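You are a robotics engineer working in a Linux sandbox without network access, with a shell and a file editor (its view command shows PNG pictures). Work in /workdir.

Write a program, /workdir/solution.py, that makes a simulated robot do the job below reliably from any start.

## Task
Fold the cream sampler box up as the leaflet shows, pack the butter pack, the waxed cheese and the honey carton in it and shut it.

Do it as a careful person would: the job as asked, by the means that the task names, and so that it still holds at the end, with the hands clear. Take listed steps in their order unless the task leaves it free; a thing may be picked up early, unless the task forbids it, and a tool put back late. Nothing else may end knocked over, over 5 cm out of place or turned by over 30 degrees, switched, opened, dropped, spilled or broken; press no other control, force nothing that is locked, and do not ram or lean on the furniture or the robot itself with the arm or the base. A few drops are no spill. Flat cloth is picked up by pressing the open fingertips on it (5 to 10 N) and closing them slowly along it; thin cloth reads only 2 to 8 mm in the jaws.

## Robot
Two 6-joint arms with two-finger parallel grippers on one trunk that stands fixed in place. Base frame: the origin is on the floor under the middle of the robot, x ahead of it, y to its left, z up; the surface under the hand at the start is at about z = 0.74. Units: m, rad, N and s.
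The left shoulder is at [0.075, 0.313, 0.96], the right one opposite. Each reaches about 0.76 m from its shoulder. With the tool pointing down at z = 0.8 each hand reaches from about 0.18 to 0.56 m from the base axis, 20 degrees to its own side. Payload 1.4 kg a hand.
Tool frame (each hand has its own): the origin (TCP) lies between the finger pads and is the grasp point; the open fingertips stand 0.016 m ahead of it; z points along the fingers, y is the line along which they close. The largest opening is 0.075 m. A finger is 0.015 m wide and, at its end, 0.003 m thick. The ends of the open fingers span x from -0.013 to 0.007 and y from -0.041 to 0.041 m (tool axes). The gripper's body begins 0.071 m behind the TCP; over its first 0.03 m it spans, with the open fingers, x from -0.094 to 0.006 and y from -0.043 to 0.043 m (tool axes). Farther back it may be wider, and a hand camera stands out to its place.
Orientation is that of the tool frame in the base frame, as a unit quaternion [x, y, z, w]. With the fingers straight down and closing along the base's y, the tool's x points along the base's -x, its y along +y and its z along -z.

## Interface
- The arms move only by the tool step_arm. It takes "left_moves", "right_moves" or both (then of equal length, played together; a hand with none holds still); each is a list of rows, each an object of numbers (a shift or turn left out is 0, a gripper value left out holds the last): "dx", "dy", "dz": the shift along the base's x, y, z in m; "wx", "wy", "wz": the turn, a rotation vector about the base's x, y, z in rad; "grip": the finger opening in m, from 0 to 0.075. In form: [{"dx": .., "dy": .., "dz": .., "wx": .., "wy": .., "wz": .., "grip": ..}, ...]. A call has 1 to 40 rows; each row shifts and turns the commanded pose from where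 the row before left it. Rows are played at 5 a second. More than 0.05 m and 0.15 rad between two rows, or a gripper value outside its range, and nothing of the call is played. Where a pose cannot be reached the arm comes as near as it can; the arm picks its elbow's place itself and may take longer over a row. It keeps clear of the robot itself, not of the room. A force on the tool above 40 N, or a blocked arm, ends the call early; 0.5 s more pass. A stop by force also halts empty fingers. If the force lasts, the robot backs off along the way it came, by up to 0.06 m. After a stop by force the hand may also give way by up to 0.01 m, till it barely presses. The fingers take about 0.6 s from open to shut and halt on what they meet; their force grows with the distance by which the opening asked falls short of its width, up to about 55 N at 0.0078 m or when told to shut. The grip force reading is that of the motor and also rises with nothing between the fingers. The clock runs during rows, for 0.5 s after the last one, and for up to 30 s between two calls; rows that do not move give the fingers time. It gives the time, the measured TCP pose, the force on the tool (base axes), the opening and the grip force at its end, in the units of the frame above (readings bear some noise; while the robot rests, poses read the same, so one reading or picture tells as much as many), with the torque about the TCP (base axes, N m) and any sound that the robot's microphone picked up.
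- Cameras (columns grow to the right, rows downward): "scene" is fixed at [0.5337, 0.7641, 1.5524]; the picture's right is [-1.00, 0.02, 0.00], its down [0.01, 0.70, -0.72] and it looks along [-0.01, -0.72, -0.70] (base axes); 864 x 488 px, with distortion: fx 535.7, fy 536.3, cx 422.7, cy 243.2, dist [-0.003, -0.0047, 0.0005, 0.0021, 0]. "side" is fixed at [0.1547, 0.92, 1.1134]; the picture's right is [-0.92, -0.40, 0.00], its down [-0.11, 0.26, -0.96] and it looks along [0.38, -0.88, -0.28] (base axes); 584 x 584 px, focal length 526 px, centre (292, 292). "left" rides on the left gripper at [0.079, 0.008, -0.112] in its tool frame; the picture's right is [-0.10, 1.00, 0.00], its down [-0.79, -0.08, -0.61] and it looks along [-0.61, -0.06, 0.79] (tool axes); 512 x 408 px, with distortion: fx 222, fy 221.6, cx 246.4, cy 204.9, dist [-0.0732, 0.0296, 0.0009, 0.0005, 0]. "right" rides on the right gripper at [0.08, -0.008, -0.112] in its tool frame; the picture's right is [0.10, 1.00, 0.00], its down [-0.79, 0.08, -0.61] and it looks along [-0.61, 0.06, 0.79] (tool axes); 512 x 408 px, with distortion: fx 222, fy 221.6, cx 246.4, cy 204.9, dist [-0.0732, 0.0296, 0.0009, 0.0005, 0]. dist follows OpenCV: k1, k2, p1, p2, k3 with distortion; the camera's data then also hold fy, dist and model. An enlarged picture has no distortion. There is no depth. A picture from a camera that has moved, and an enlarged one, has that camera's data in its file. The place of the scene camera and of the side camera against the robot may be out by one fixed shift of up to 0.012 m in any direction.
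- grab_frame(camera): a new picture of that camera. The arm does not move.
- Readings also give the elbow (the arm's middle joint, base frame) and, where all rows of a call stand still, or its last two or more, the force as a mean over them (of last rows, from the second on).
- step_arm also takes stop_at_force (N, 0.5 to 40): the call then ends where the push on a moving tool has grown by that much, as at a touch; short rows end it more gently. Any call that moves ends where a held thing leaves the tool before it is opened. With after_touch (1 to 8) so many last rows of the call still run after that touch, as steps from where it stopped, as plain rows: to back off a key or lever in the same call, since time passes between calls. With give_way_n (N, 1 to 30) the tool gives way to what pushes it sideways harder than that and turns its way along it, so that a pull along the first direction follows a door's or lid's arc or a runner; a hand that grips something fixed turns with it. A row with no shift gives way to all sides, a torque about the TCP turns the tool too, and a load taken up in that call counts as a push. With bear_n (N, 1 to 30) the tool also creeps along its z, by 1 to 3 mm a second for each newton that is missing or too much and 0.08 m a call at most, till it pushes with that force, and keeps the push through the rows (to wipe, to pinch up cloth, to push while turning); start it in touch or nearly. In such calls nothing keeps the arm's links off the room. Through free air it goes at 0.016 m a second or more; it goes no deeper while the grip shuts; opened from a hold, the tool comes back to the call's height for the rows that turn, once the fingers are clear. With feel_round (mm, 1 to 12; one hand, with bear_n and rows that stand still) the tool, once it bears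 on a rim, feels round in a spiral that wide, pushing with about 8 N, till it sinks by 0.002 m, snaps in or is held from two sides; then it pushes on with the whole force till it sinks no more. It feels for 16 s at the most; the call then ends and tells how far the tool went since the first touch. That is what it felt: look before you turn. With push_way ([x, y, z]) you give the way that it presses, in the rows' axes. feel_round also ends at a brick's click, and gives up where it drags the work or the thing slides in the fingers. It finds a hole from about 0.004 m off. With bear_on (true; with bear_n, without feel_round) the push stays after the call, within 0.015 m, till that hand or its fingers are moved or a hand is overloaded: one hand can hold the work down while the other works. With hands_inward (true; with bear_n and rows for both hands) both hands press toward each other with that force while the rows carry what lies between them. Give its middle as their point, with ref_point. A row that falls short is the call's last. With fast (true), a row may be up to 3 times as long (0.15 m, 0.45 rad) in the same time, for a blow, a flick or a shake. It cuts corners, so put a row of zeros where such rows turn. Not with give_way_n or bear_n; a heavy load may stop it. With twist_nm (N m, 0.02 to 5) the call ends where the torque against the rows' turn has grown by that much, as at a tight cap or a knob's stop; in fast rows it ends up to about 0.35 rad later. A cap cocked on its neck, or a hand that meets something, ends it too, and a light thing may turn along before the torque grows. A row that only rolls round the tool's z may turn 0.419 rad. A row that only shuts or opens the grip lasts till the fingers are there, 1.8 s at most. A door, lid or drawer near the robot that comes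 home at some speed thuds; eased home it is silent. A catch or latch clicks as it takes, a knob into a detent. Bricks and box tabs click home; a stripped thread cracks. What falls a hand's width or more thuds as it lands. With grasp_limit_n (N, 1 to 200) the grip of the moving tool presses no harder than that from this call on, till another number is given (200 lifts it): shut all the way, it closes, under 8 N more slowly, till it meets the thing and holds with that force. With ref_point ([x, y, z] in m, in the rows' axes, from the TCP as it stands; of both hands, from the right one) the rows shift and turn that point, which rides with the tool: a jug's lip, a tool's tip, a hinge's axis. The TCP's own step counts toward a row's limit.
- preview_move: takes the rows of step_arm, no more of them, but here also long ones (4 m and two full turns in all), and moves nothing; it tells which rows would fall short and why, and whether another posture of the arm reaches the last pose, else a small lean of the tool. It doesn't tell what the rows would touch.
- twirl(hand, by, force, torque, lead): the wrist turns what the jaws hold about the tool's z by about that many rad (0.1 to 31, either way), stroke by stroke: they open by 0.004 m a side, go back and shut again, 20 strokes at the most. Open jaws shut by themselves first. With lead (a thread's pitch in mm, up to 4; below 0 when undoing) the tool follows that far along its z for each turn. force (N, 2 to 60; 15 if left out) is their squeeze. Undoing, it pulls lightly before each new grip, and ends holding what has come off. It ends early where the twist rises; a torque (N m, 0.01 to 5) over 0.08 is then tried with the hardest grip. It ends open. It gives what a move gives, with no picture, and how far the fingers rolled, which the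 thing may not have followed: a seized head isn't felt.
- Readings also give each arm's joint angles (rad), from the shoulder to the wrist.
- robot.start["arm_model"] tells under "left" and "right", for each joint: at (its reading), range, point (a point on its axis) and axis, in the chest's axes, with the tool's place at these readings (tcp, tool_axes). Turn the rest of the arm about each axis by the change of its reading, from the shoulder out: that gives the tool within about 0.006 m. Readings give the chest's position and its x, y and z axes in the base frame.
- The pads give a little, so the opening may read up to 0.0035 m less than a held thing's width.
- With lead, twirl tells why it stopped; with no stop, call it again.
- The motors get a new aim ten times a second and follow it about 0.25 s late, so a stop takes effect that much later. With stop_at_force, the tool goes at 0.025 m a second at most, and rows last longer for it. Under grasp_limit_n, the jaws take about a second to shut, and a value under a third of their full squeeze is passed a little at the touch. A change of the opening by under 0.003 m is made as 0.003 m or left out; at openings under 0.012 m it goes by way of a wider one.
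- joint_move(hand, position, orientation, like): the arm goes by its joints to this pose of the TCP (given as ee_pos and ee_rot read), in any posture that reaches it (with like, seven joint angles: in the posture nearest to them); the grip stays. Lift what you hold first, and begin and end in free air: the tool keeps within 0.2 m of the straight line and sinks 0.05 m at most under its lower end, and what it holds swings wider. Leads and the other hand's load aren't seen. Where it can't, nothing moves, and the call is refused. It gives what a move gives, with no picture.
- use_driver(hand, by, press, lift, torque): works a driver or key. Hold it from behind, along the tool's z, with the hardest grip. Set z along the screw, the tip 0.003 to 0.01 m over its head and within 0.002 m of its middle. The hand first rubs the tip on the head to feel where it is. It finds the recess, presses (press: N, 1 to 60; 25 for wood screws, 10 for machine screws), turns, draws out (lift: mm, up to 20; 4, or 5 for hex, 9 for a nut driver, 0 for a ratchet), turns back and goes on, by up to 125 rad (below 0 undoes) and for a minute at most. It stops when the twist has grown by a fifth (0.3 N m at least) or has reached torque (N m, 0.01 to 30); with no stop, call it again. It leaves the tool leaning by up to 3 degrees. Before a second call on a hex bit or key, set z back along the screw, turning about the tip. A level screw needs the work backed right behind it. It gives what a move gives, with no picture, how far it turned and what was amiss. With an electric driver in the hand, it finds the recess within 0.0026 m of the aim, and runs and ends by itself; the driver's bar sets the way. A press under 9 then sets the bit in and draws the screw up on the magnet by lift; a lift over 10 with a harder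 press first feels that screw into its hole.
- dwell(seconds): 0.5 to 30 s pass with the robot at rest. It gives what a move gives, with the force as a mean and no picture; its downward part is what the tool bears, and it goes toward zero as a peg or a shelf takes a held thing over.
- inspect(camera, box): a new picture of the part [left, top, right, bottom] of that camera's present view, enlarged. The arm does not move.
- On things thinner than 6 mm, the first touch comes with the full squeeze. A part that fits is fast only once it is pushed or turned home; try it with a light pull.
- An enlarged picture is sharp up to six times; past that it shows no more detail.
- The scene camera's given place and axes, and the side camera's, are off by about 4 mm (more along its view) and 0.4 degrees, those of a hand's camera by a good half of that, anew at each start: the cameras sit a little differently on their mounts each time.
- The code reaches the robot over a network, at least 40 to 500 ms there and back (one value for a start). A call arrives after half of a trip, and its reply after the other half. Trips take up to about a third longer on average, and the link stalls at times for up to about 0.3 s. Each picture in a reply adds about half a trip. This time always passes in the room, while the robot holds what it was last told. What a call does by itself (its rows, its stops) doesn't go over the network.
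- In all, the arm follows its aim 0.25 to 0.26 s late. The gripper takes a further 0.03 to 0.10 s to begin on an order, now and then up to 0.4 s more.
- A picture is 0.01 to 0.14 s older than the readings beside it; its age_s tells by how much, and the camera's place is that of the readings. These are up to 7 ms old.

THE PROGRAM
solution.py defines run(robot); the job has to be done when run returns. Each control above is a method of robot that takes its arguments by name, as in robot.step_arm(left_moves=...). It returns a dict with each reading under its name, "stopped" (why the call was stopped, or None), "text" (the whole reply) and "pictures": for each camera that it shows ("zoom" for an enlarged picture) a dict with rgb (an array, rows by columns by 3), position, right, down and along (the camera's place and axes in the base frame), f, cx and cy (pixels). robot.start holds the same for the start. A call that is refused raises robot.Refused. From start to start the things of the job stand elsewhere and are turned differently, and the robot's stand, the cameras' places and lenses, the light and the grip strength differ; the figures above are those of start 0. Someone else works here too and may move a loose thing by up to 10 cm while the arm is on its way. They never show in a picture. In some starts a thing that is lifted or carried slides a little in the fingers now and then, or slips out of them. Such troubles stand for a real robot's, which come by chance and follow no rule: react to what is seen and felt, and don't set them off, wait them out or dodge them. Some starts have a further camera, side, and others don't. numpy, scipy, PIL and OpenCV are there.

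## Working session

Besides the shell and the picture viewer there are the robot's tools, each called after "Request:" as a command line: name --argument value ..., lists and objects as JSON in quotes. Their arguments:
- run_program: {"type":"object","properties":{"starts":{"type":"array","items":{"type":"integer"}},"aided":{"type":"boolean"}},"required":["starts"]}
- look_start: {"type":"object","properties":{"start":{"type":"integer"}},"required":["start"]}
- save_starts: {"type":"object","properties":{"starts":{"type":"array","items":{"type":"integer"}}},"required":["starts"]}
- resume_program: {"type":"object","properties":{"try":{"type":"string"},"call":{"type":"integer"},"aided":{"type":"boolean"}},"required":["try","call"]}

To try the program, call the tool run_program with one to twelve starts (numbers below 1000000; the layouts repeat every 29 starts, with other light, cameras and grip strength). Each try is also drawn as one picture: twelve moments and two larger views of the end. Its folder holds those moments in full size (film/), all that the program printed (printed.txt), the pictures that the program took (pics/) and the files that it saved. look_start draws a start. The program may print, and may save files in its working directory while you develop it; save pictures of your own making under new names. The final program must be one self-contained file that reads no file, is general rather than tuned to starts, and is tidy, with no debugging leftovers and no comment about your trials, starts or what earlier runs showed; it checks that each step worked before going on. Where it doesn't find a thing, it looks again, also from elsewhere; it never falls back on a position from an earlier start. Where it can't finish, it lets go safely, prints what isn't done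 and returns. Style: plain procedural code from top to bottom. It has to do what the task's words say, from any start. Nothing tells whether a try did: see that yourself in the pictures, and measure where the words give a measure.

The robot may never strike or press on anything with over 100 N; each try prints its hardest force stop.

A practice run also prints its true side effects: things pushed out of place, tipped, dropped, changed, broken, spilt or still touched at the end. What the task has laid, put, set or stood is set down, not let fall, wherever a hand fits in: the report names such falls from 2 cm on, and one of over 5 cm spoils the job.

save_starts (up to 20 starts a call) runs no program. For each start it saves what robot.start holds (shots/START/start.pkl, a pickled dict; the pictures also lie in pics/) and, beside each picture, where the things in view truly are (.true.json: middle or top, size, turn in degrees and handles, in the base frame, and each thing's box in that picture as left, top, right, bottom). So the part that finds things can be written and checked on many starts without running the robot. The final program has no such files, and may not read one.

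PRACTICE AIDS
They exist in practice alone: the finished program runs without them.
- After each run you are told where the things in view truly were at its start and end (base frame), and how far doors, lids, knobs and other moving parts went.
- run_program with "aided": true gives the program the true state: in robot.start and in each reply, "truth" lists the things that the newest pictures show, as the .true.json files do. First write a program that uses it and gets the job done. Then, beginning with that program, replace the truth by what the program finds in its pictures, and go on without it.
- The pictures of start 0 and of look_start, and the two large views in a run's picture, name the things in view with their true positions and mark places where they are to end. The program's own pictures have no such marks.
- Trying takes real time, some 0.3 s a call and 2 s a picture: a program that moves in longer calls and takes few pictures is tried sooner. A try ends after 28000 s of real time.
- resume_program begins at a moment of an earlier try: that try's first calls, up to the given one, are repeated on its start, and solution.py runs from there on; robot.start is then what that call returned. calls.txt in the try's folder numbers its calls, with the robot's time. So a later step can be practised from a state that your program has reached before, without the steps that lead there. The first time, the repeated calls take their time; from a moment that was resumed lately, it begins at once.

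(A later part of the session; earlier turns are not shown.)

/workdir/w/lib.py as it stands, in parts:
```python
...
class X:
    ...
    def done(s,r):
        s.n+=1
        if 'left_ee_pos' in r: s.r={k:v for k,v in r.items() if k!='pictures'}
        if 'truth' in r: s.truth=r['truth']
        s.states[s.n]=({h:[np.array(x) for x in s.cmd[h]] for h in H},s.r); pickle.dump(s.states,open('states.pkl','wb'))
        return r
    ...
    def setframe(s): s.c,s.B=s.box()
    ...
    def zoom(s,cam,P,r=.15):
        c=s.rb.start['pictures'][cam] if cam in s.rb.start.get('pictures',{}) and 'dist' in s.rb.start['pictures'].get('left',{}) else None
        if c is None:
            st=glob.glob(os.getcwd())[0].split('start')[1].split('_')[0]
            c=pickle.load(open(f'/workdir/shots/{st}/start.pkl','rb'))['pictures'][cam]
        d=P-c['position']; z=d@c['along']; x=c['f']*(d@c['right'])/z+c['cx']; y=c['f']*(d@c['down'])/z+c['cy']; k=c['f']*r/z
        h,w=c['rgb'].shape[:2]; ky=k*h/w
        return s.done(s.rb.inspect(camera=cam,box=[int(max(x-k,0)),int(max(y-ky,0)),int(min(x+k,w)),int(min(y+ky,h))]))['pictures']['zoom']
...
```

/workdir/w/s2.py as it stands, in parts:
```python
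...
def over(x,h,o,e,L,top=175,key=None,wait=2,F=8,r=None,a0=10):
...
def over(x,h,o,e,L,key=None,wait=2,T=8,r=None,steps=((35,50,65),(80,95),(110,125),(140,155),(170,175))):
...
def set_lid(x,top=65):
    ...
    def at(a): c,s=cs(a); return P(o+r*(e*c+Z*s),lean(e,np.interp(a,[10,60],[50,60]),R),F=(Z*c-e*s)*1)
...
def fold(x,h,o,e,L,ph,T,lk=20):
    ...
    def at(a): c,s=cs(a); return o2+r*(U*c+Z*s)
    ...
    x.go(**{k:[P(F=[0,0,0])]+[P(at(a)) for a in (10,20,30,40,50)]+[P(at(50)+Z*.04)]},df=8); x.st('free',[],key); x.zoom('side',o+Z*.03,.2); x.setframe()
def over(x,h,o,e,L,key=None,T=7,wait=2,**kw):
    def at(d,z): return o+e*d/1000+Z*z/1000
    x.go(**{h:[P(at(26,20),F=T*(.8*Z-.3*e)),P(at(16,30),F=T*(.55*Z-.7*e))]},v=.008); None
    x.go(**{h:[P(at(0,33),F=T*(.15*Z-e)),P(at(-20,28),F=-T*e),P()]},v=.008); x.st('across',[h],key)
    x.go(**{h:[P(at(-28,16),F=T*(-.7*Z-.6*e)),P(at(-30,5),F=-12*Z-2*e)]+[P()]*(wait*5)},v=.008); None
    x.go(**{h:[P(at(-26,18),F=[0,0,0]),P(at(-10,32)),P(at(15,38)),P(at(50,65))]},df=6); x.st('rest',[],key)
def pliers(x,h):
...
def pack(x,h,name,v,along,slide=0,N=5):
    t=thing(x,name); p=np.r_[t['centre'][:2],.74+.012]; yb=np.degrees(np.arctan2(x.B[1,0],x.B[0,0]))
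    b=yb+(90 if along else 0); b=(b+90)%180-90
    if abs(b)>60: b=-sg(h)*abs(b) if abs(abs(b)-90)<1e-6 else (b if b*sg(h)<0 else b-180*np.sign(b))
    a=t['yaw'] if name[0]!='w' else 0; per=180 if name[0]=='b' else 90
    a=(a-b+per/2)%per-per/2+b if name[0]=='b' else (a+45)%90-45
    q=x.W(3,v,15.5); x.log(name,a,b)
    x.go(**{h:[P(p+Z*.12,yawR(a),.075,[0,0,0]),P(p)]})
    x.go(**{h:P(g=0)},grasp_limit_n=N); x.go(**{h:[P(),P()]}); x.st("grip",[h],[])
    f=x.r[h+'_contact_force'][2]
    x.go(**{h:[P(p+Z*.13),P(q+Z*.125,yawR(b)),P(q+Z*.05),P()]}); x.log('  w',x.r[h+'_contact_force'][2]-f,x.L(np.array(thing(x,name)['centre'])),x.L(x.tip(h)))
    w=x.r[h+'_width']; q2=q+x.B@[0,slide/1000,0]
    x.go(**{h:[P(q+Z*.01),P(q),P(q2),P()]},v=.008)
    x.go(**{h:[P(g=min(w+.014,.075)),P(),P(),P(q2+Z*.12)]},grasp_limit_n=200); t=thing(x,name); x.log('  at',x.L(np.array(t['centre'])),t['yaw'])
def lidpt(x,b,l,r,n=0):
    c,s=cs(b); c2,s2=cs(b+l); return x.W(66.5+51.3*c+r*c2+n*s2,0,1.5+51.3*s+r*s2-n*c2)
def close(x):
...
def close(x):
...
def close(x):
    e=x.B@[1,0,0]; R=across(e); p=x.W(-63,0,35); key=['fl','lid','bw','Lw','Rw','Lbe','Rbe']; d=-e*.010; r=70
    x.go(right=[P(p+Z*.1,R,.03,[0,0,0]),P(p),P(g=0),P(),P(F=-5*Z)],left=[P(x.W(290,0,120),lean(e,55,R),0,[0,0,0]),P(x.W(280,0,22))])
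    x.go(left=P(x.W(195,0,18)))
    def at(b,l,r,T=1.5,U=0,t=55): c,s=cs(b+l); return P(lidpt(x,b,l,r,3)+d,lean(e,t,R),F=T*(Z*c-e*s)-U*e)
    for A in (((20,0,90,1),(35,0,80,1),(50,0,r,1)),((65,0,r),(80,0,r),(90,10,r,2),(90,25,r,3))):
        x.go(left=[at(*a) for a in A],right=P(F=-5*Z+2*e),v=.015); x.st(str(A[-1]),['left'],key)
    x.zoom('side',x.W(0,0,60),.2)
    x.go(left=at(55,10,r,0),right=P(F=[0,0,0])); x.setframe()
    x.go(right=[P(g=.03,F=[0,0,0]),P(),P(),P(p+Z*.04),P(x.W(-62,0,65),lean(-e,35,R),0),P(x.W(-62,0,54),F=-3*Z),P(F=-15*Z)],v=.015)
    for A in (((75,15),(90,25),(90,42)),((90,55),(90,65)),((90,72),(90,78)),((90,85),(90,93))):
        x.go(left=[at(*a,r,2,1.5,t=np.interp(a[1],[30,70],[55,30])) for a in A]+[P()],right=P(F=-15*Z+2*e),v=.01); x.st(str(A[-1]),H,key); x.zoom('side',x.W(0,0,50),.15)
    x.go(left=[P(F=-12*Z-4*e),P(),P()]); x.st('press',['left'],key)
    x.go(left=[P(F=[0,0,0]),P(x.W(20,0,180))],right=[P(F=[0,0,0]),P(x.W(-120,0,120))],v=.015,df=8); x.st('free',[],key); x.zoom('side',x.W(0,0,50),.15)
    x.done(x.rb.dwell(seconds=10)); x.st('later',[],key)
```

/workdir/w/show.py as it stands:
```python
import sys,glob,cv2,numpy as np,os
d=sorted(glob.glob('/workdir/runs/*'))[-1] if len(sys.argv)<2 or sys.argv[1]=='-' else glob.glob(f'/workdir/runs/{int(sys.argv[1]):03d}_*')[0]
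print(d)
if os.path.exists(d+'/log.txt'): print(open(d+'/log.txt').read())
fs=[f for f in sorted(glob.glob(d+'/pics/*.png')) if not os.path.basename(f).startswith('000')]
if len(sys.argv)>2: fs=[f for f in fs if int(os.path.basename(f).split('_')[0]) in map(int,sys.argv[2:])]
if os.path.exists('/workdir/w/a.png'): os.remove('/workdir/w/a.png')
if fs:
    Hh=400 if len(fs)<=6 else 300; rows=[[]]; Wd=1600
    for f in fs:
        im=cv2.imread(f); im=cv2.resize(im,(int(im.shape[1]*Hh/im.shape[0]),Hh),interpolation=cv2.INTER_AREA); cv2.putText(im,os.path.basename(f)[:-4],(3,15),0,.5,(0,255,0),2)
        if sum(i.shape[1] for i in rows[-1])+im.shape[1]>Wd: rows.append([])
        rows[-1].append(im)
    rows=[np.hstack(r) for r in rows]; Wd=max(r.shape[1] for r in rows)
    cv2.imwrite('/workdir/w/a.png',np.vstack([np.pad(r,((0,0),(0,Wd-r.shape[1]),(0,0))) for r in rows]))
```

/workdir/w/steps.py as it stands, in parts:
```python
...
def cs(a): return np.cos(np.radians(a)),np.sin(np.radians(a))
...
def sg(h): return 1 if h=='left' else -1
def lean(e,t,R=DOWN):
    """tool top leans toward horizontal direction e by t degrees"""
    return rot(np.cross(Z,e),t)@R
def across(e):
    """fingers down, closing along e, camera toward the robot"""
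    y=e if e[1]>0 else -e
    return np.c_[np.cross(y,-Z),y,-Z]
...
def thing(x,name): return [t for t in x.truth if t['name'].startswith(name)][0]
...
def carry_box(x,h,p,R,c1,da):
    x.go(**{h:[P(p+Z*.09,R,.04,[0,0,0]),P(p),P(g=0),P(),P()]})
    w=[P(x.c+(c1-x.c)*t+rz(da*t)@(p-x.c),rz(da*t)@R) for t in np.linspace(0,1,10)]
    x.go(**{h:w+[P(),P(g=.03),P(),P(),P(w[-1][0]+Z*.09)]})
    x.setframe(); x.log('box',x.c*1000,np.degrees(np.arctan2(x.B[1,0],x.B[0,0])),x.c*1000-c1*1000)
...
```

View /workdir/w/a.png

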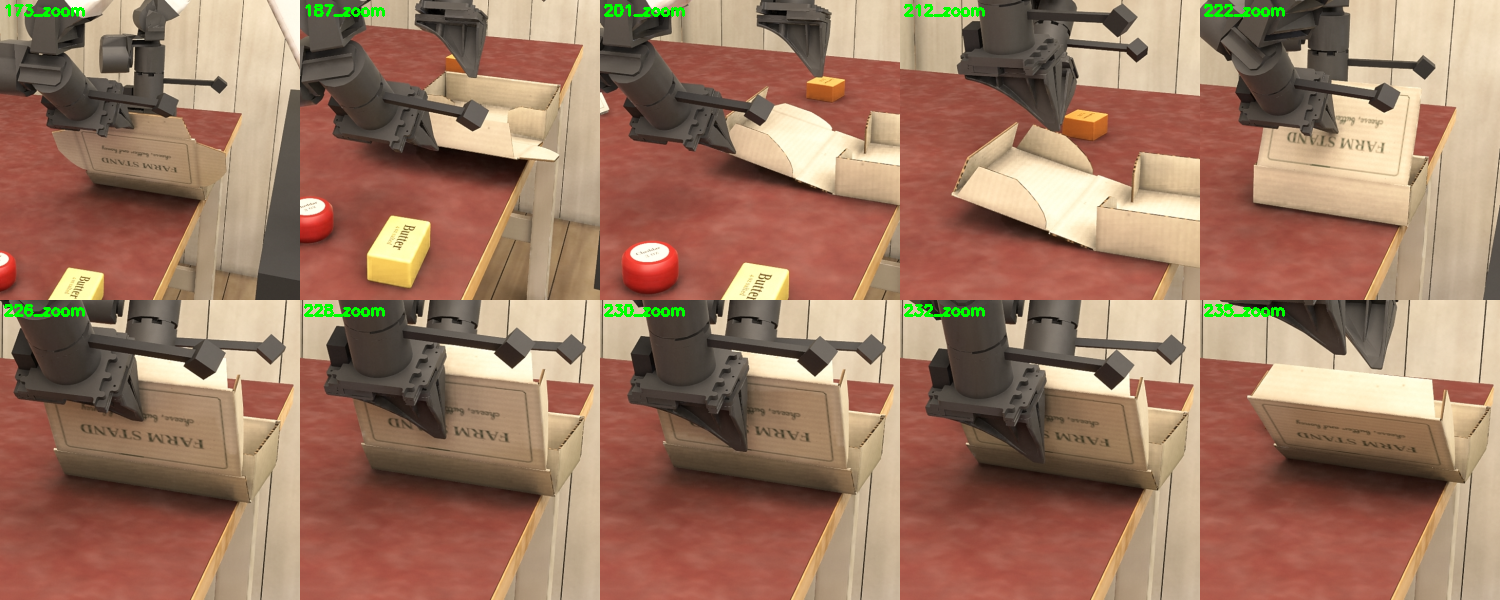

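```bash
cd /workdir
python - <<'E'
s=open('/workdir/w/s2.py').read()
s=s.replace("q=x.W(3,v,15.5);","q=x.W(3,v,15.5)-(x.B@[.015,-.007,0] if h=='left' else 0);")
i=s.rindex("    x.go(left=at(55,10,r,0)")
s=s[:i]+'''    x.go(left=at(85,22,r,1),right=P(F=[0,0,0]))
    x.go(right=[P(g=.025,F=[0,0,0]),P(),P(),P(p+Z*.03),P(x.W(-100,0,60),lean(-e,25,R),0),P(x.W(-80,0,12)),P(x.W(-78,0,0),F=-3*Z),P(F=-12*Z)],v=.012); x.st('stop',H,key)
    for A in (((90,30),(90,42)),((90,55),(90,65)),((90,72),(90,78)),((90,85),(90,93))):
        x.go(left=[at(*a,r,2,1.5,t=np.interp(a[1],[30,70],[55,30])) for a in A]+[P()],v=.01); x.st(str(A[-1]),['left'],key); x.zoom('side',x.W(0,0,50),.15)
    x.go(left=[P(F=-12*Z-4*e),P(),P()]); x.st('press',['left'],key)
    x.go(left=[P(F=[0,0,0]),P(x.W(20,0,180))],right=[P(F=[0,0,0]),P(x.W(-120,0,120))],v=.015,df=8); x.st('free',[],key); x.zoom('side',x.W(0,0,50),.15)
    x.done(x.rb.dwell(seconds=10)); x.st('later',[],key)
'''
open('/workdir/w/s2.py','w').write(s)
E
cat > solution.py <<'E'
import sys; sys.path.insert(0,'/workdir/w')
from s2 import *
def run(robot):
    x=X(robot,(55,168)); x.setframe()
    x.go(right=P(np.array([.35,-.3,.9]),DOWN))
    pack(x,'left','butter',0,False,0,12); pack(x,'left','waxed',60,True,-8,12)
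    x.go(left=P(np.array([.35,.3,.9])))
    pack(x,'right','honey',-59,True,8,20)
    close(x)
E
```

```text
(no output)
```

Request:
resume_program --try "055_start0" --call 168 --aided true

```text
start 0: the program ran to its end; ended at 483 s after 39 calls; force stops 0; side effects: none; picture: runs/056_start0/film.png
truly, at the start (base frame, m): cream sampler box middle [0.39, 0.058, 0.741], turned -91.0 degrees; butter pack middle [0.53, 0.231, 0.756], turned 123.0 degrees; cream sampler box inside top [0.392, 0.058, 0.743], turned -91.0 degrees; waxed cheese middle [0.478, 0.353, 0.756], turned -108.0 degrees; honey carton middle [0.494, -0.32, 0.756], turned 81.0 degrees; cream sampler box right front ear middle [0.295, -0.067, 0.741], turned to -0.0 degrees (shut 90.0, open 0.0); cream sampler box right side middle [0.387, -0.069, 0.741], turned to 0.0 degrees (shut 90.0, open 0.0); cream sampler box front wall middle [0.298, 0.06, 0.741], turned to -0.0 degrees (shut 90.0, open 0.0); cream sampler box wall top middle [0.269, 0.061, 0.741], turned to -0.0 degrees (shut 90.0, open 0.0); cream sampler box right back ear middle [0.479, -0.07, 0.741], turned to 0.0 degrees (shut 90.0, open 0.0); cream sampler box inner wall middle [0.241, 0.061, 0.741], turned to -0.0 degrees (shut 90.0, open 0.0); cream sampler box back wall middle [0.482, 0.056, 0.741], turned to -0.0 degrees (shut 90.0, open 0.0); cream sampler box right lid wing middle [0.57, -0.061, 0.741], turned to 0.0 degrees (shut 90.0, open 0.0); cream sampler box left front ear middle [0.3, 0.187, 0.741], turned to -0.0 degrees (shut 90.0, open 0.0); cream sampler box left side middle [0.393, 0.185, 0.741], turned to 0.0 degrees (shut 90.0, open 0.0); cream sampler box lid middle [0.569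, 0.055, 0.741], turned to -0.0 degrees (shut 90.0, open 0.0)
truly, at the end (base frame, m): cream sampler box middle [0.371, -0.076, 0.741], turned -2.0 degrees; butter pack middle [0.373, -0.07, 0.759], turned 85.0 degrees; cream sampler box inside top [0.371, -0.074, 0.743], turned -2.0 degrees; waxed cheese middle [0.314, -0.072, 0.759], turned -124.0 degrees; honey carton middle [0.428, -0.08, 0.759], turned 88.0 degrees; cream sampler box lid flap middle [0.374, 0.012, 0.902], turned to 95.5 degrees (shut 90.0, open 0.0); cream sampler box wall top middle [0.368, -0.139, 0.793], turned to 87.0 degrees (shut 90.0, open 0.0); cream sampler box lid middle [0.374, 0.029, 0.841], turned to 37.1 degrees (shut 90.0, open 0.0); cream sampler box front wall middle [0.368, -0.142, 0.767], turned to 89.4 degrees (shut 90.0, open 0.0); cream sampler box inner wall middle [0.368, -0.135, 0.768], turned to 92.1 degrees (shut 90.0, open 0.0); cream sampler box left lid wing middle [0.279, 0.014, 0.846], turned to 97.4 degrees (shut 90.0, open 0.0); cream sampler box right lid wing middle [0.468, 0.007, 0.846], turned to 97.0 degrees (shut 90.0, open 0.0); cream sampler box left front ear middle [0.296, -0.136, 0.767], turned to 89.6 degrees (shut 90.0, open 0.0); cream sampler box right front ear middle [0.441, -0.142, 0.767], turned to 89.6 degrees (shut 90.0, open 0.0); cream sampler box back wall middle [0.374, 0.008, 0.761], turned to 49.0 degrees (shut 90.0, open 0.0); cream sampler box left back ear middle [0.299, -0.012, 0.767], turned to 95.2 degrees (shut 90.0, open 0.0)
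truly, parts that move: cream sampler box right front ear turns from 90 (shut) to 0 (open) degrees: -0 at the start, -0 to 89.6 on the way, 89.6 at the end; cream sampler box right side turns from 90 (shut) to 0 (open) degrees: 0 at the start, 0 to 89.5 on the way, 89.2 at the end; cream sampler box front wall turns from 90 (shut) to 0 (open) degrees: -0 at the start, -0 to 90.5 on the way, 89.4 at the end; cream sampler box wall top turns from 90 (shut) to 0 (open) degrees: -0 at the start, -0 to 90.3 on the way, 87 at the end; cream sampler box right back ear turns from 90 (shut) to 0 (open) degrees: 0 at the start, 0 to 172.1 on the way, 95.2 at the end; cream sampler box inner wall turns from 90 (shut) to 0 (open) degrees: -0 at the start, -0 to 92.3 on the way, 92.1 at the end; cream sampler box back wall turns from 90 (shut) to 0 (open) degrees: -0 at the start, -1.1 to 90.7 on the way, 49 at the end; cream sampler box right lid wing turns from 90 (shut) to 0 (open) degrees: 0 at the start, 0 to 172 on the way, 97 at the end
```

```bash
cd /workdir; python w/show.py | cut -c1-190
```

```text
/workdir/runs/056_start0
butter -85.0 -91.0
172 grip: box[0. 0.] 0 L tip[446.5  23.   13.8] err[-0.8 -0.2 -1.8] F[ 0.3  0.1 -0.2] w46 
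  UNREACH left 0.303 [-12.    7.  140.5] [ 0.9  1.   0.6  1.5  1.5 -0.8]
  w -1.6 [ 7.  -0.9 64. ] [-10.9   7.6  62.3]
  at [ 6.  -1.9 19. ] 86.0
waxed 0 -1.0
178 grip: box[0. 0.] 0 L tip[430.5 -97.4  15. ] err[-0.7  0.9 -3. ] F[0.6 0.2 0.8] w54 
  w -2.0 [ 2.9 62.1 65. ] [-13.1  69.   68.1]
  at [ 1. 57. 19.] -123.0
honey -9.0 -1.0
185 grip: box[0. 0.] 0 R tip[-258.5 -127.3   10.3] err[-0.3 -0.2  1.7] F[0.5 0.2 0.1] w54 
  w -0.2 [ -1. -60.  70.] [  3.1 -59.   66.3]
  at [ -2. -57.  19.] 89.0
191 (50, 0, 70, 1): box[-1. -0.] 0 L tip[140.2  -0.4  94.6] err[-3.5  0.4 -2.1] F[ 1.2 -0.2 -1.1] w0 lid=10 fl=96 Rw=97 Lw=98 bw=43
192 (90, 25, 70, 3): box[-1. -0.] 0 L tip[ 35.9  -0.5 116.3] err[-6.3  0.5  1.3] F[ 3.6 -0.   0.4] w0 lid=25 fl=96 bw=91 Rw=97 Lw=98 Rbe=95 Lbe=95
195 stop: box[-1. -0.] 0 L tip[ 44.9  -1.1 117.3] err[-1.5  1.1  3.1] F[ 1.   0.2 -0.3] w0 R tip[-83.5   1.5  -2.3] err[ 5.5 -1.5  2.3] F[-0.6  0.3 11.4] w0 lid=17 fl=96 bw=91 Rw=97 Lw=98 Rb
196 (90, 42): box[-16.   -0.3] -1 L tip[ 13.1   0.3 111.8] err[-1.2 -0.3 -5. ] F[2.6 1.2 1.1] w0 lid=32 fl=96 bw=91 Rw=97 Lw=98 Rbe=95 Lbe=95
198 (90, 65): box[-16.   -0.3] -1 L tip[-8.  -0.2 92.7] err[ 2.3  0.2 -7.6] F[3.7 1.5 2.2] w0 lid=58 fl=96 bw=91 Rw=97 Lw=98 Rbe=95 Lbe=95
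200 (90, 78): box[-16.   -0.3] -1 L tip[-13.2  -0.3  82.5] err[  1.9   0.3 -12.3] F[3.1 1.5 4.3] w0 lid=69 fl=96 bw=91 Rw=97 Rbe=95 Lw=98 Lbe=95
202 (90, 93): box[-16.   -0.3] -1 L tip[-13.2  -0.5  80.6] err[ -0.4   0.5 -28.5] F[ 6.3  3.  10.7] w0 lid=69 fl=96 bw=91 Rw=97 Rbe=95 Lbe=95 Lw=98
204 press: box[-16.   -0.3] -1 L tip[-13.4   0.6  77.9] err[ -0.2  -0.6 -25.7] F[ 7.9  1.9 20. ] w0 lid=69 fl=96 bw=91 Rw=97 Rbe=95 Lbe=95 Lw=98
205 free: box[-17.   -0.3] -1 fl=96 lid=38 Lw=97 Rw=97 bw=52 Lbe=95 Rbe=95
207 later: box[-17.   -0.3] -1 fl=96 lid=37 Lw=97 Rw=97 bw=49 Lbe=95 Rbe=95
```

View /workdir/w/a.png

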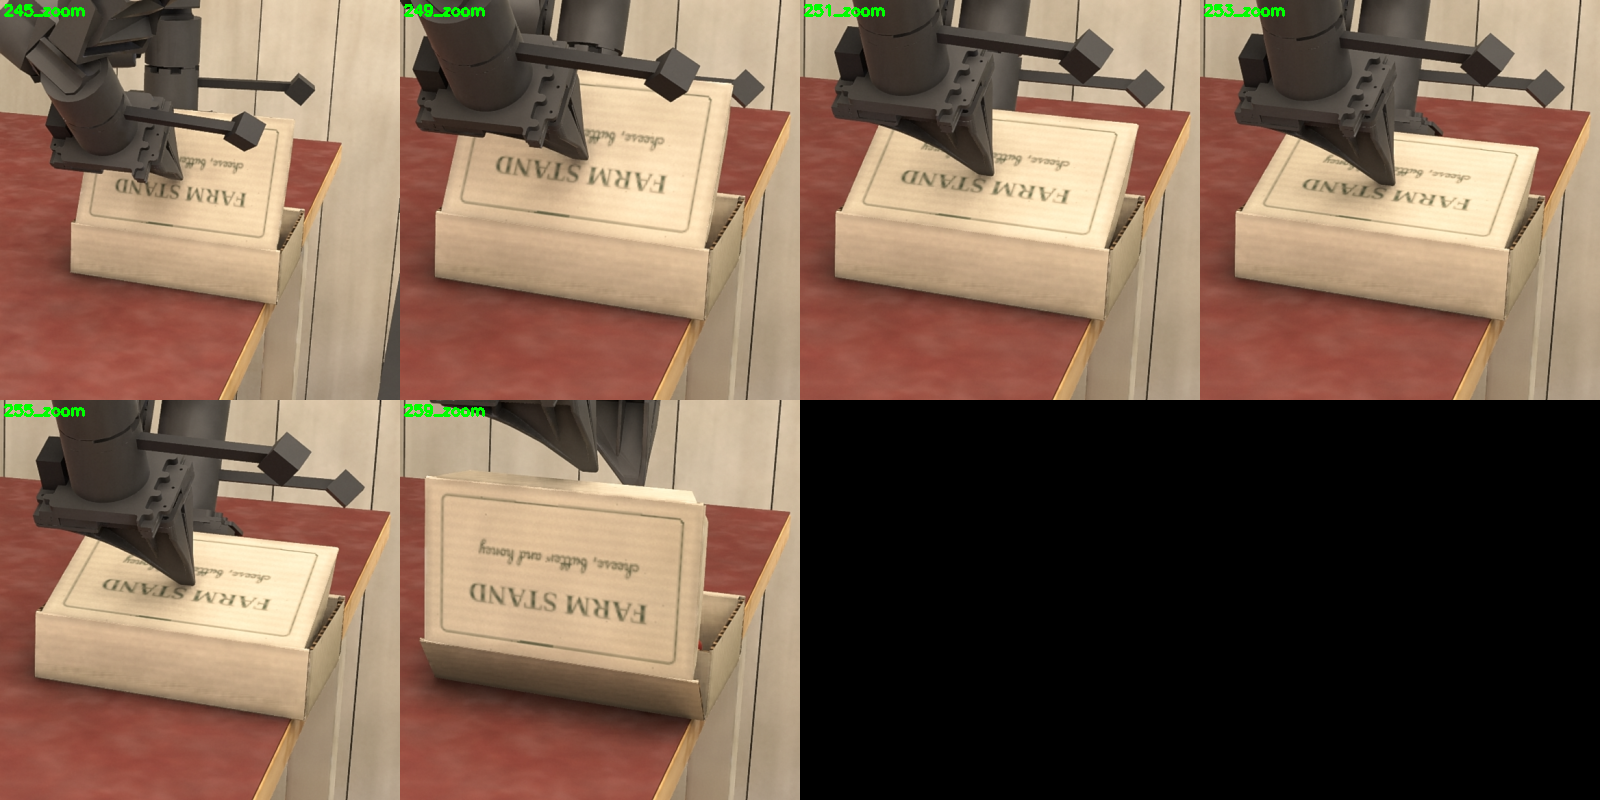

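```bash
cd /workdir
cat > solution.py <<'E'
import sys; sys.path.insert(0,'/workdir/w')
from s2 import *
def run(robot):
    x=X(robot,(56,197)); x.setframe(); x.log([x.L(np.array(thing(x,n)['centre'])) for n in ('honey','butter','waxed')])
    e=x.B@[1,0,0]; R=across(e); key=['fl','lid','bw','Lw','Rw','Lbe','Rbe']; d=-e*.010; r=66
    def at(b,l,r,T=1.5,U=0,t=55): c,s=cs(b+l); return P(lidpt(x,b,l,r,3)+d,lean(e,t,R),F=T*(Z*c-e*s)-U*e)
    for A in (((90,45,r,2,0),(86,58,r,2,0)),((82,70,r,2,-1),),((82,78,r,2,-1),),((82,86,r,2.5,-1),),((88,88,r,3,1),),((90,93,r,4,2),)):
        x.go(left=[at(*a,t=np.interp(a[1],[30,70],[55,30])) for a in A]+[P()],v=.01); x.st(str(A[-1]),['left'],key)
    x.zoom('side',x.W(0,0,50),.15)
    x.go(left=[P(F=-12*Z-4*e),P(),P()]); x.st('press',['left'],key); x.zoom('side',x.W(0,0,50),.15)
    x.go(left=[P(F=[0,0,0]),P(x.W(20,0,180))],right=[P(F=[0,0,0]),P(x.W(-120,0,120))],v=.015,df=8); x.st('free',[],key); x.zoom('side',x.W(0,0,50),.15)
    x.done(x.rb.dwell(seconds=10)); x.st('later',[],key)
E
```

```text
(no output)
```

Request:
resume_program --try "056_start0" --call 197 --aided true

```text
start 0: the program ran to its end; ended at 485 s after 12 calls; force stops 0; side effects: none; picture: runs/057_start0/film.png
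truly, at the start (base frame, m): cream sampler box middle [0.39, 0.058, 0.741], turned -91.0 degrees; butter pack middle [0.53, 0.231, 0.756], turned 123.0 degrees; cream sampler box inside top [0.392, 0.058, 0.743], turned -91.0 degrees; waxed cheese middle [0.478, 0.353, 0.756], turned -108.0 degrees; honey carton middle [0.494, -0.32, 0.756], turned 81.0 degrees; cream sampler box right front ear middle [0.295, -0.067, 0.741], turned to -0.0 degrees (shut 90.0, open 0.0); cream sampler box right side middle [0.387, -0.069, 0.741], turned to 0.0 degrees (shut 90.0, open 0.0); cream sampler box front wall middle [0.298, 0.06, 0.741], turned to -0.0 degrees (shut 90.0, open 0.0); cream sampler box wall top middle [0.269, 0.061, 0.741], turned to -0.0 degrees (shut 90.0, open 0.0); cream sampler box right back ear middle [0.479, -0.07, 0.741], turned to 0.0 degrees (shut 90.0, open 0.0); cream sampler box inner wall middle [0.241, 0.061, 0.741], turned to -0.0 degrees (shut 90.0, open 0.0); cream sampler box back wall middle [0.482, 0.056, 0.741], turned to -0.0 degrees (shut 90.0, open 0.0); cream sampler box right lid wing middle [0.57, -0.061, 0.741], turned to 0.0 degrees (shut 90.0, open 0.0); cream sampler box left front ear middle [0.3, 0.187, 0.741], turned to -0.0 degrees (shut 90.0, open 0.0); cream sampler box left side middle [0.393, 0.185, 0.741], turned to 0.0 degrees (shut 90.0, open 0.0); cream sampler box lid middle [0.569, 0.055, 0.741], turned to -0.0 degrees (shut 90.0, open 0.0)
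truly, at the end (base frame, m): cream sampler box middle [0.371, -0.077, 0.741], turned -2.0 degrees; butter pack middle [0.373, -0.071, 0.759], turned 85.0 degrees; cream sampler box inside top [0.371, -0.075, 0.743], turned -2.0 degrees; waxed cheese middle [0.314, -0.072, 0.759], turned -125.0 degrees; honey carton middle [0.428, -0.08, 0.759], turned 87.0 degrees; cream sampler box lid flap middle [0.374, 0.011, 0.902], turned to 95.4 degrees (shut 90.0, open 0.0); cream sampler box wall top middle [0.368, -0.14, 0.793], turned to 86.9 degrees (shut 90.0, open 0.0); cream sampler box lid middle [0.375, 0.028, 0.841], turned to 37.3 degrees (shut 90.0, open 0.0); cream sampler box front wall middle [0.368, -0.143, 0.767], turned to 89.4 degrees (shut 90.0, open 0.0); cream sampler box inner wall middle [0.369, -0.136, 0.768], turned to 92.3 degrees (shut 90.0, open 0.0); cream sampler box left lid wing middle [0.28, 0.013, 0.846], turned to 97.4 degrees (shut 90.0, open 0.0); cream sampler box right lid wing middle [0.469, 0.006, 0.846], turned to 97.0 degrees (shut 90.0, open 0.0); cream sampler box left front ear middle [0.296, -0.137, 0.767], turned to 89.6 degrees (shut 90.0, open 0.0); cream sampler box back wall middle [0.374, 0.007, 0.761], turned to 48.8 degrees (shut 90.0, open 0.0); cream sampler box left back ear middle [0.3, -0.013, 0.767], turned to 95.6 degrees (shut 90.0, open 0.0); cream sampler box right back ear middle [0.447, -0.019, 0.767], turned to 95.6 degrees (shut 90.0, open 0.0)
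truly, parts that move: cream sampler box right front ear turns from 90 (shut) to 0 (open) degrees: -0 at the start, -0 to 89.6 on the way, 89.6 at the end; cream sampler box right side turns from 90 (shut) to 0 (open) degrees: 0 at the start, 0 to 89.3 on the way, 89.3 at the end; cream sampler box front wall turns from 90 (shut) to 0 (open) degrees: -0 at the start, -0 to 89.5 on the way, 89.4 at the end; cream sampler box wall top turns from 90 (shut) to 0 (open) degrees: -0 at the start, -0 to 88.3 on the way, 86.9 at the end; cream sampler box right back ear turns from 90 (shut) to 0 (open) degrees: 0 at the start, 0 to 99.1 on the way, 95.6 at the end; cream sampler box inner wall turns from 90 (shut) to 0 (open) degrees: -0 at the start, -0 to 92.4 on the way, 92.3 at the end; cream sampler box back wall turns from 90 (shut) to 0 (open) degrees: -0 at the start, -0 to 90.8 on the way, 48.8 at the end; cream sampler box right lid wing turns from 90 (shut) to 0 (open) degrees: 0 at the start, 0 to 97.1 on the way, 97 at the end
```

```bash
cd /workdir; python w/show.py | cut -c1-190
```

```text
/workdir/runs/057_start0
[array([ -3. , -57.1,  19. ]), array([ 6.1, -1.8, 19. ]), array([ 1. , 57.1, 19. ])]
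198 (86, 58, 66, 2, 0): box[0. 0.] -0 L tip[12.4 -0.1 97.5] err[-4.   0.1 -3.6] F[1.9 1.8 1.5] w0 lid=52 fl=95 bw=91 Rw=97 Lw=98 Rbe=95
199 (82, 70, 66, 2, -1): box[0. 0.] -0 L tip[ 9.3 -0.9 92.4] err[-2.5  0.9 -6.4] F[0.9 2.2 2.9] w0 lid=57 fl=95 bw=91 Rw=97 Lw=98 Rbe=95
200 (82, 78, 66, 2, -1): box[0. 0.] -0 L tip[ 5.1 -0.7 84.1] err[-2.4  0.7 -6.4] F[1.5 1.3 2. ] w0 lid=66 fl=95 bw=91 Rw=97 Rbe=95 Lw=98
201 (82, 86, 66, 2.5, -1): box[0. 0.] -0 L tip[ 4.2 -0.7 80.9] err[ -4.5   0.7 -12. ] F[ 1.6 -0.   7.1] w0 lid=69 fl=95 bw=91 Rbe=95 Rw=97 Lbe=95
202 (88, 88, 66, 3, 1): box[0. 0.] -0 L tip[ 2.8 -0.4 80.1] err[-10.2   0.4 -19.7] F[ 8.1  3.9 10.2] w0 lid=69 fl=95 bw=91 Rbe=96 Rw=97 Lbe=96
203 (90, 93, 66, 4, 2): box[0. 0.] -0 L tip[ 2.3 -0.3 79.1] err[-11.9   0.3 -26.8] F[ 8.4  2.2 14.5] w0 lid=69 fl=95 bw=91 Rbe=97 Rw=97 Lbe=97
205 press: box[0. 0.] -0 L tip[ 2.4 -0.  76.7] err[-12.    0.  -24.4] F[ 9.6  0.8 20.9] w0 lid=69 fl=95 bw=91 Rbe=99 Rw=97 Lbe=99
207 free: box[-2.  -0.1] -0 fl=95 lid=37 Lw=97 Rw=97 bw=49 Lbe=96
209 later: box[-2.  -0.1] -0 fl=95 lid=37 Lw=97 Rw=97 bw=49 Lbe=96
```

View /workdir/w/a.png

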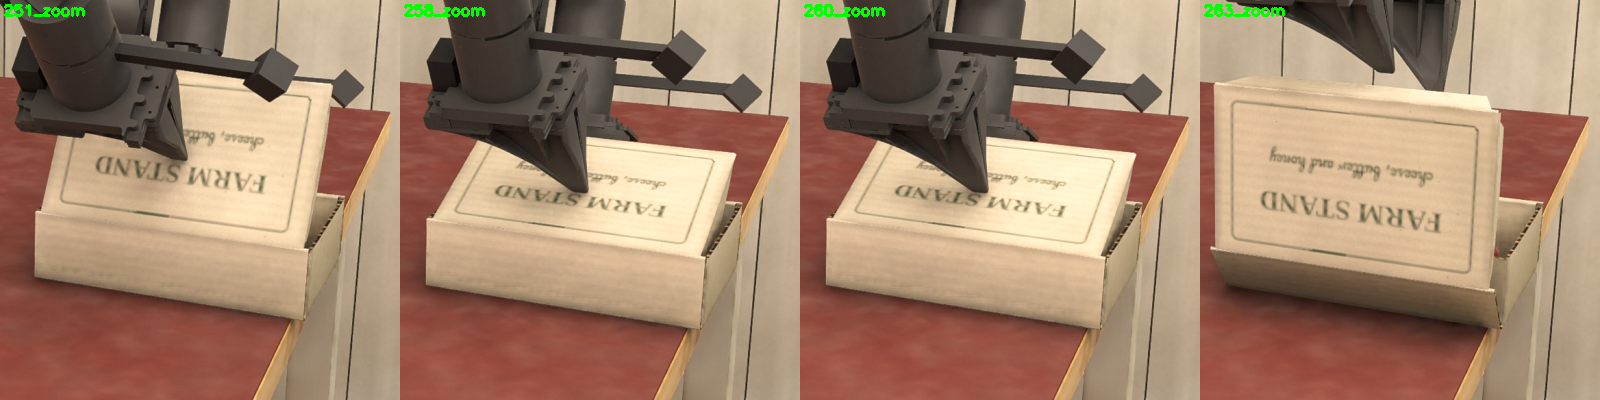

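```bash
cd /workdir; cat > solution.py <<'E'
import sys; sys.path.insert(0,'/workdir/w')
from s2 import *
def run(robot):
    x=X(robot,(56,197)); x.setframe()
    e=x.B@[1,0,0]; R=across(e); key=['fl','lid','bw','Lw','Rw','Lbe','Rbe']; d=-e*.010; r=66
    def at(b,l,r,T=1.5,U=0,t=55): c,s=cs(b+l); return P(lidpt(x,b,l,r,3)+d,lean(e,np.interp(l,[30,70],[55,30]),R),F=T*(Z*c-e*s)-U*e)
    x.go(left=[at(90,45,r,2),at(90,60,r,2),at(90,68,r,2)],v=.01); x.st('60',['left'],key)
    x.go(right=[P(F=[0,0,0]),P(x.W(-90,0,30)),P(x.W(-85,0,68),lean(-e,45,R))],v=.015,df=8); x.st('by',H,key)
    x.go(right=[P(x.W(-48,0,68),F=2*e),P()],v=.008); x.st('push',H,key); x.zoom('side',x.W(0,0,50),.15)
    x.go(left=[at(90,80,r,2.5),P()],v=.005); x.st('80',H,key)
    x.go(right=[P(x.W(-90,0,75),F=[0,0,0]),P(x.W(-90,0,30),lean(-e,25,R)),P(x.W(-76,0,10)),P(x.W(-74,0,0),F=-3*Z),P(F=-12*Z)],v=.012); x.st('stop',['left'],key)
    x.go(left=[at(90,92,r,3),P()],v=.005); x.st('92',['left'],key)
    x.go(left=[P(F=-10*Z-2*e),P(),P()]); x.st('press',['left'],key); x.zoom('side',x.W(0,0,50),.15)
    x.go(left=[P(F=[0,0,0]),P(x.W(20,0,180))],right=[P(F=[0,0,0]),P(x.W(-120,0,120))],v=.015,df=8); x.st('free',[],key); x.zoom('side',x.W(0,0,50),.15)
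    x.done(x.rb.dwell(seconds=10)); x.st('later',[],key)
E
```

```text
(no output)
```

Request:
resume_program --try "056_start0" --call 197 --aided true

```text
start 0: the program ran to its end; ended at 490 s after 12 calls; force stops 0; side effects: none; picture: runs/058_start0/film.png
truly, at the start (base frame, m): cream sampler box middle [0.39, 0.058, 0.741], turned -91.0 degrees; butter pack middle [0.53, 0.231, 0.756], turned 123.0 degrees; cream sampler box inside top [0.392, 0.058, 0.743], turned -91.0 degrees; waxed cheese middle [0.478, 0.353, 0.756], turned -108.0 degrees; honey carton middle [0.494, -0.32, 0.756], turned 81.0 degrees; cream sampler box right front ear middle [0.295, -0.067, 0.741], turned to -0.0 degrees (shut 90.0, open 0.0); cream sampler box right side middle [0.387, -0.069, 0.741], turned to 0.0 degrees (shut 90.0, open 0.0); cream sampler box front wall middle [0.298, 0.06, 0.741], turned to -0.0 degrees (shut 90.0, open 0.0); cream sampler box wall top middle [0.269, 0.061, 0.741], turned to -0.0 degrees (shut 90.0, open 0.0); cream sampler box right back ear middle [0.479, -0.07, 0.741], turned to 0.0 degrees (shut 90.0, open 0.0); cream sampler box inner wall middle [0.241, 0.061, 0.741], turned to -0.0 degrees (shut 90.0, open 0.0); cream sampler box back wall middle [0.482, 0.056, 0.741], turned to -0.0 degrees (shut 90.0, open 0.0); cream sampler box right lid wing middle [0.57, -0.061, 0.741], turned to 0.0 degrees (shut 90.0, open 0.0); cream sampler box left front ear middle [0.3, 0.187, 0.741], turned to -0.0 degrees (shut 90.0, open 0.0); cream sampler box left side middle [0.393, 0.185, 0.741], turned to 0.0 degrees (shut 90.0, open 0.0); cream sampler box lid middle [0.569, 0.055, 0.741], turned to -0.0 degrees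 (shut 90.0, open 0.0)
truly, at the end (base frame, m): cream sampler box middle [0.371, -0.076, 0.741], turned -2.0 degrees; butter pack middle [0.373, -0.07, 0.759], turned 85.0 degrees; cream sampler box inside top [0.371, -0.074, 0.743], turned -2.0 degrees; waxed cheese middle [0.314, -0.072, 0.759], turned -125.0 degrees; honey carton middle [0.428, -0.079, 0.759], turned 87.0 degrees; cream sampler box lid flap middle [0.373, -0.027, 0.893], turned to 97.1 degrees (shut 90.0, open 0.0); cream sampler box lid middle [0.374, 0.008, 0.841], turned to 52.6 degrees (shut 90.0, open 0.0); cream sampler box wall top middle [0.369, -0.139, 0.793], turned to 86.9 degrees (shut 90.0, open 0.0); cream sampler box front wall middle [0.369, -0.142, 0.767], turned to 89.4 degrees (shut 90.0, open 0.0); cream sampler box inner wall middle [0.369, -0.135, 0.768], turned to 92.3 degrees (shut 90.0, open 0.0); cream sampler box left lid wing middle [0.279, -0.008, 0.84], turned to 97.4 degrees (shut 90.0, open 0.0); cream sampler box right lid wing middle [0.468, -0.015, 0.84], turned to 97.0 degrees (shut 90.0, open 0.0); cream sampler box back wall middle [0.374, 0.007, 0.762], turned to 51.4 degrees (shut 90.0, open 0.0); cream sampler box left back ear middle [0.3, -0.01, 0.767], turned to 90.2 degrees (shut 90.0, open 0.0); cream sampler box right back ear middle [0.446, -0.015, 0.767], turned to 90.2 degrees (shut 90.0, open 0.0); cream sampler box left side middle [0.269, -0.072, 0.767], turned to 89.9 degrees (shut 90.0, open 0.0)
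truly, parts that move: cream sampler box right front ear turns from 90 (shut) to 0 (open) degrees: -0 at the start, -0 to -0 on the way, -0 at the end; cream sampler box right side turns from 90 (shut) to 0 (open) degrees: 0 at the start, 0 to 89.9 on the way, 89.9 at the end; cream sampler box front wall turns from 90 (shut) to 0 (open) degrees: -0 at the start, -0 to 89.4 on the way, 89.4 at the end; cream sampler box wall top turns from 90 (shut) to 0 (open) degrees: -0 at the start, -0 to 86.9 on the way, 86.9 at the end; cream sampler box right back ear turns from 90 (shut) to 0 (open) degrees: 0 at the start, 0 to 95.1 on the way, 90.2 at the end; cream sampler box inner wall turns from 90 (shut) to 0 (open) degrees: -0 at the start, -0 to 92.3 on the way, 92.3 at the end; cream sampler box back wall turns from 90 (shut) to 0 (open) degrees: -0 at the start, -0 to 90.7 on the way, 51.4 at the end; cream sampler box right lid wing turns from 90 (shut) to 0 (open) degrees: 0 at the start, 0 to 97 on the way, 97 at the end
```

```bash
cd /workdir; python w/show.py | cut -c1-220
```

```text
/workdir/runs/058_start0
198 60: box[0. 0.] -0 L tip[ 2.6 -0.3 82.9] err[-6.2  0.3 -2.6] F[-0.3 -2.6  1.3] w0 lid=69 fl=95 bw=91 Rw=97 Rbe=95 Lbe=95 Lw=98
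199 by: box[0. 0.] -0 L tip[ 2.6 -0.2 82.8] err[-6.2  0.2 -2.5] F[ 2.9 -0.2  3.9] w0 R tip[-84.4  -0.6  66.8] err[-0.6  0.6  1.2] F[0.1 0.  1.5] w0 lid=69 fl=95 bw=91 Rw=97 Rbe=95 Lbe=95 Lw=98
200 push: box[0. 0.] -0 L tip[ 2.6 -0.2 82.7] err[-6.2  0.2 -2.4] F[1.8 0.6 2.4] w0 R tip[-46.5   0.5  70. ] err[-1.5 -0.5 -2. ] F[-2.4 -1.8  0. ] w0 fl=117 lid=69 bw=91 Rw=97 Rbe=95 Lbe=95 Lw=98
202 80: box[0. 0.] -0 L tip[ 0.4 -0.1 76.3] err[-8.4  0.1 -9. ] F[4.1 1.2 6. ] w0 R tip[-48.4  -0.   67.1] err[0.4 0.  0.9] F[-1.9 -0.4 -1.2] w0 lid=75 fl=122 bw=91 Rbe=95 Rw=97 Lbe=95 Lw=98
203 stop: box[0. 0.] -0 L tip[-0.4 -0.  73.2] err[-7.5  0.  -5.9] F[2.4 0.3 2.3] w0 lid=78 fl=98 bw=91 Rbe=95 Lbe=95 Rw=97 Lw=98
204 92: box[0. 0.] -0 L tip[-1.8 -0.1 60.7] err[-7.8  0.1 -7.2] F[1.8 0.8 4.5] w0 lid=91 fl=97 bw=91 Rbe=95 Lbe=95 Rw=97 Lw=98
205 press: box[0. 0.] -0 L tip[-1.5 -0.1 57.8] err[-8.   0.1 -4.3] F[ 3.6 -1.6 11.9] w0 lid=93 fl=97 bw=91 Rbe=95 Lbe=95 Rw=97 Lw=98
207 free: box[-1. -0.] -0 fl=97 lid=53 Lw=97 Rw=97 bw=51 Lbe=90 Rbe=90
209 later: box[-1. -0.] -0 fl=97 lid=53 Lw=97 Rw=97 bw=51 Lbe=90 Rbe=90
```

View /workdir/w/a.png

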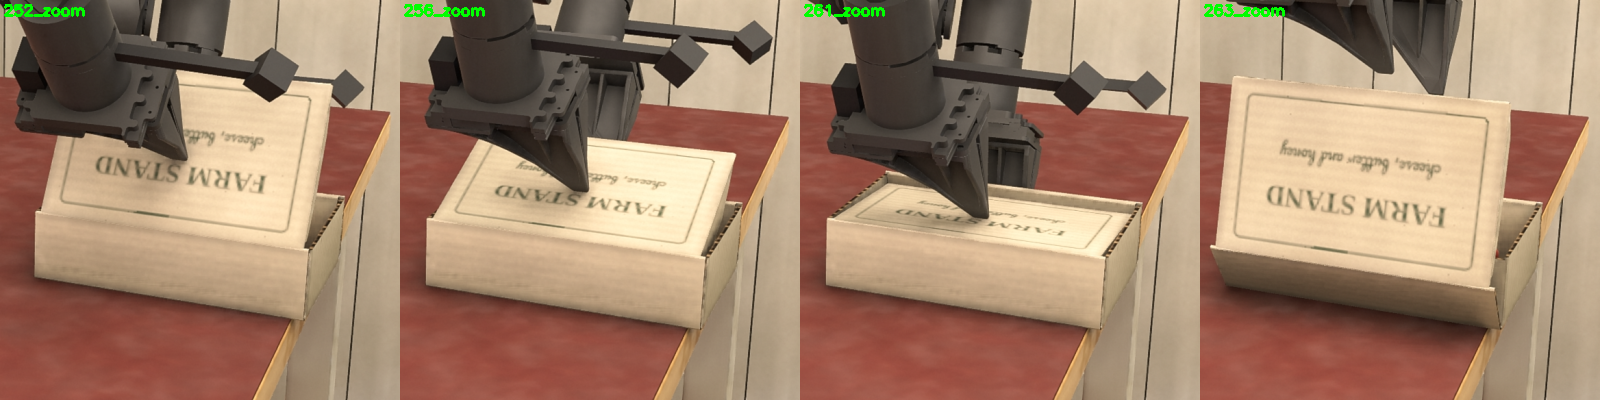

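```bash
cd /workdir
python - <<'E'
s=open('/workdir/w/s2.py').read()
s=s.replace("def over(x,h,o,e,L,key=None,T=7,wait=2,**kw):\n    def at(d,z): return o+e*d/1000+Z*z/1000\n","""def over(x,h,o,e,L,key=None,T=7,wait=2,**kw):
    def at(d,z): return o+e*d/1000+Z*z/1000
    if L==.0415:
        x.go(**{h:[P(at(26,20),F=T*(.8*Z-.3*e)),P(at(16,30),F=T*(.55*Z-.7*e)),P(at(-2,33),F=T*(.15*Z-e)),P()]},v=.008); x.st('across',[h],key)
        x.go(**{h:[P(at(15,35),F=[0,0,0]),P(at(50,50))]},df=6); x.st('rest',[],key); return
""")
i=s.rindex("    for A in (((90,30),(90,42))")
s=s[:i]+'''    x.go(left=[at(90,30,r,2,1),at(90,42,r,2,1)],v=.01); x.setframe()
def tuck(x):
    e=x.B@[1,0,0]; R=across(e); key=['fl','lid','bw','Lw','Rw']; d=-e*.010; r=66
    def at(b,l,r,T=1.5,U=0,t=55): c,s=cs(b+l); return P(lidpt(x,b,l,r,3)+d,lean(e,np.interp(l,[30,70],[55,42]),R),F=T*(Z*c-e*s)-U*e)
    x.go(left=[at(90,45,r,2),at(90,58,r,2)],v=.01); x.st('58',['left'],key)
    x.go(right=[P(F=[0,0,0]),P(x.W(-110,0,30)),P(x.W(-105,0,72),lean(-e,12,R))],v=.015,df=8)
    x.go(left=[at(90,64,r,2)],right=P(x.W(-92,0,70)),v=.005); x.st('by',H,key); x.zoom('side',x.W(0,0,50),.15)
    x.go(right=[P(x.W(-75,0,62),F=1.5*e),P(x.W(-55,0,58),F=3.5*e),P()],left=P(F=-2*Z-3*e),v=.006); x.st('push',H,key); x.zoom('side',x.W(0,0,50),.15)
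    x.go(left=[at(90,82,r,3,2),P()],v=.005); x.st('82',H,key)
    x.go(right=[P(x.W(-90,0,75),F=[0,0,0]),P(x.W(-90,0,30),lean(-e,25,R)),P(x.W(-76,0,10)),P(x.W(-74,0,0),F=-3*Z),P(F=-12*Z)],v=.012); x.st('stop',['left'],key)
    x.go(left=[at(90,92,r,5,1),P()],v=.005); x.st('92',['left'],key)
    x.go(left=[P(F=-10*Z-2*e),P(),P()]); x.st('press',['left'],key)
    x.go(left=[P(F=[0,0,0]),P(x.W(20,0,180))],right=[P(F=[0,0,0]),P(x.W(-120,0,120))],v=.015,df=8); x.st('free',[],key); x.zoom('side',x.W(0,0,50),.15)
    x.done(x.rb.dwell(seconds=20)); x.st('later',[],key)
'''
open('/workdir/w/s2.py','w').write(s)
E
cat > solution.py <<'E'
import sys; sys.path.insert(0,'/workdir/w')
from s2 import *
def run(robot):
    x=X(robot,(55,132)); x.setframe()
    def toB():
        x.go(left=P(np.array([.3,.35,.95]),DOWN))
        carry_box(x,'right',x.W(-25,-101.5,26),x.B@DOWN,np.array([.37,-.05,.74]),90-np.degrees(np.arctan2(x.B[1,0],x.B[0,0])))
    fold(x,'left',x.W(240,0,0),x.B@[1,0,0],.0415,x.W(170,0,0),6.5,25)
    x.go(left=P(np.array([.3,.35,.95]),DOWN))
    carry_box(x,'right',x.W(-25,-101.5,26),x.B@DOWN,np.array([.29,0,.74]),-89)
    for h in H:
        s=sg(h); fold(x,h,x.W(190,s*97.3,0),x.B@[0,s,0],.042,x.W(172,-s*35,0),6,15)
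    toB(); x.st('end',[])
    x.go(right=P(np.array([.35,-.3,.9]),DOWN))
    pack(x,'left','butter',0,False,0,12); pack(x,'left','waxed',60,True,-8,12)
    x.go(left=P(np.array([.35,.3,.9])))
    pack(x,'right','honey',-59,True,8,20)
    close(x); tuck(x)
E
```

```text
(no output)
```

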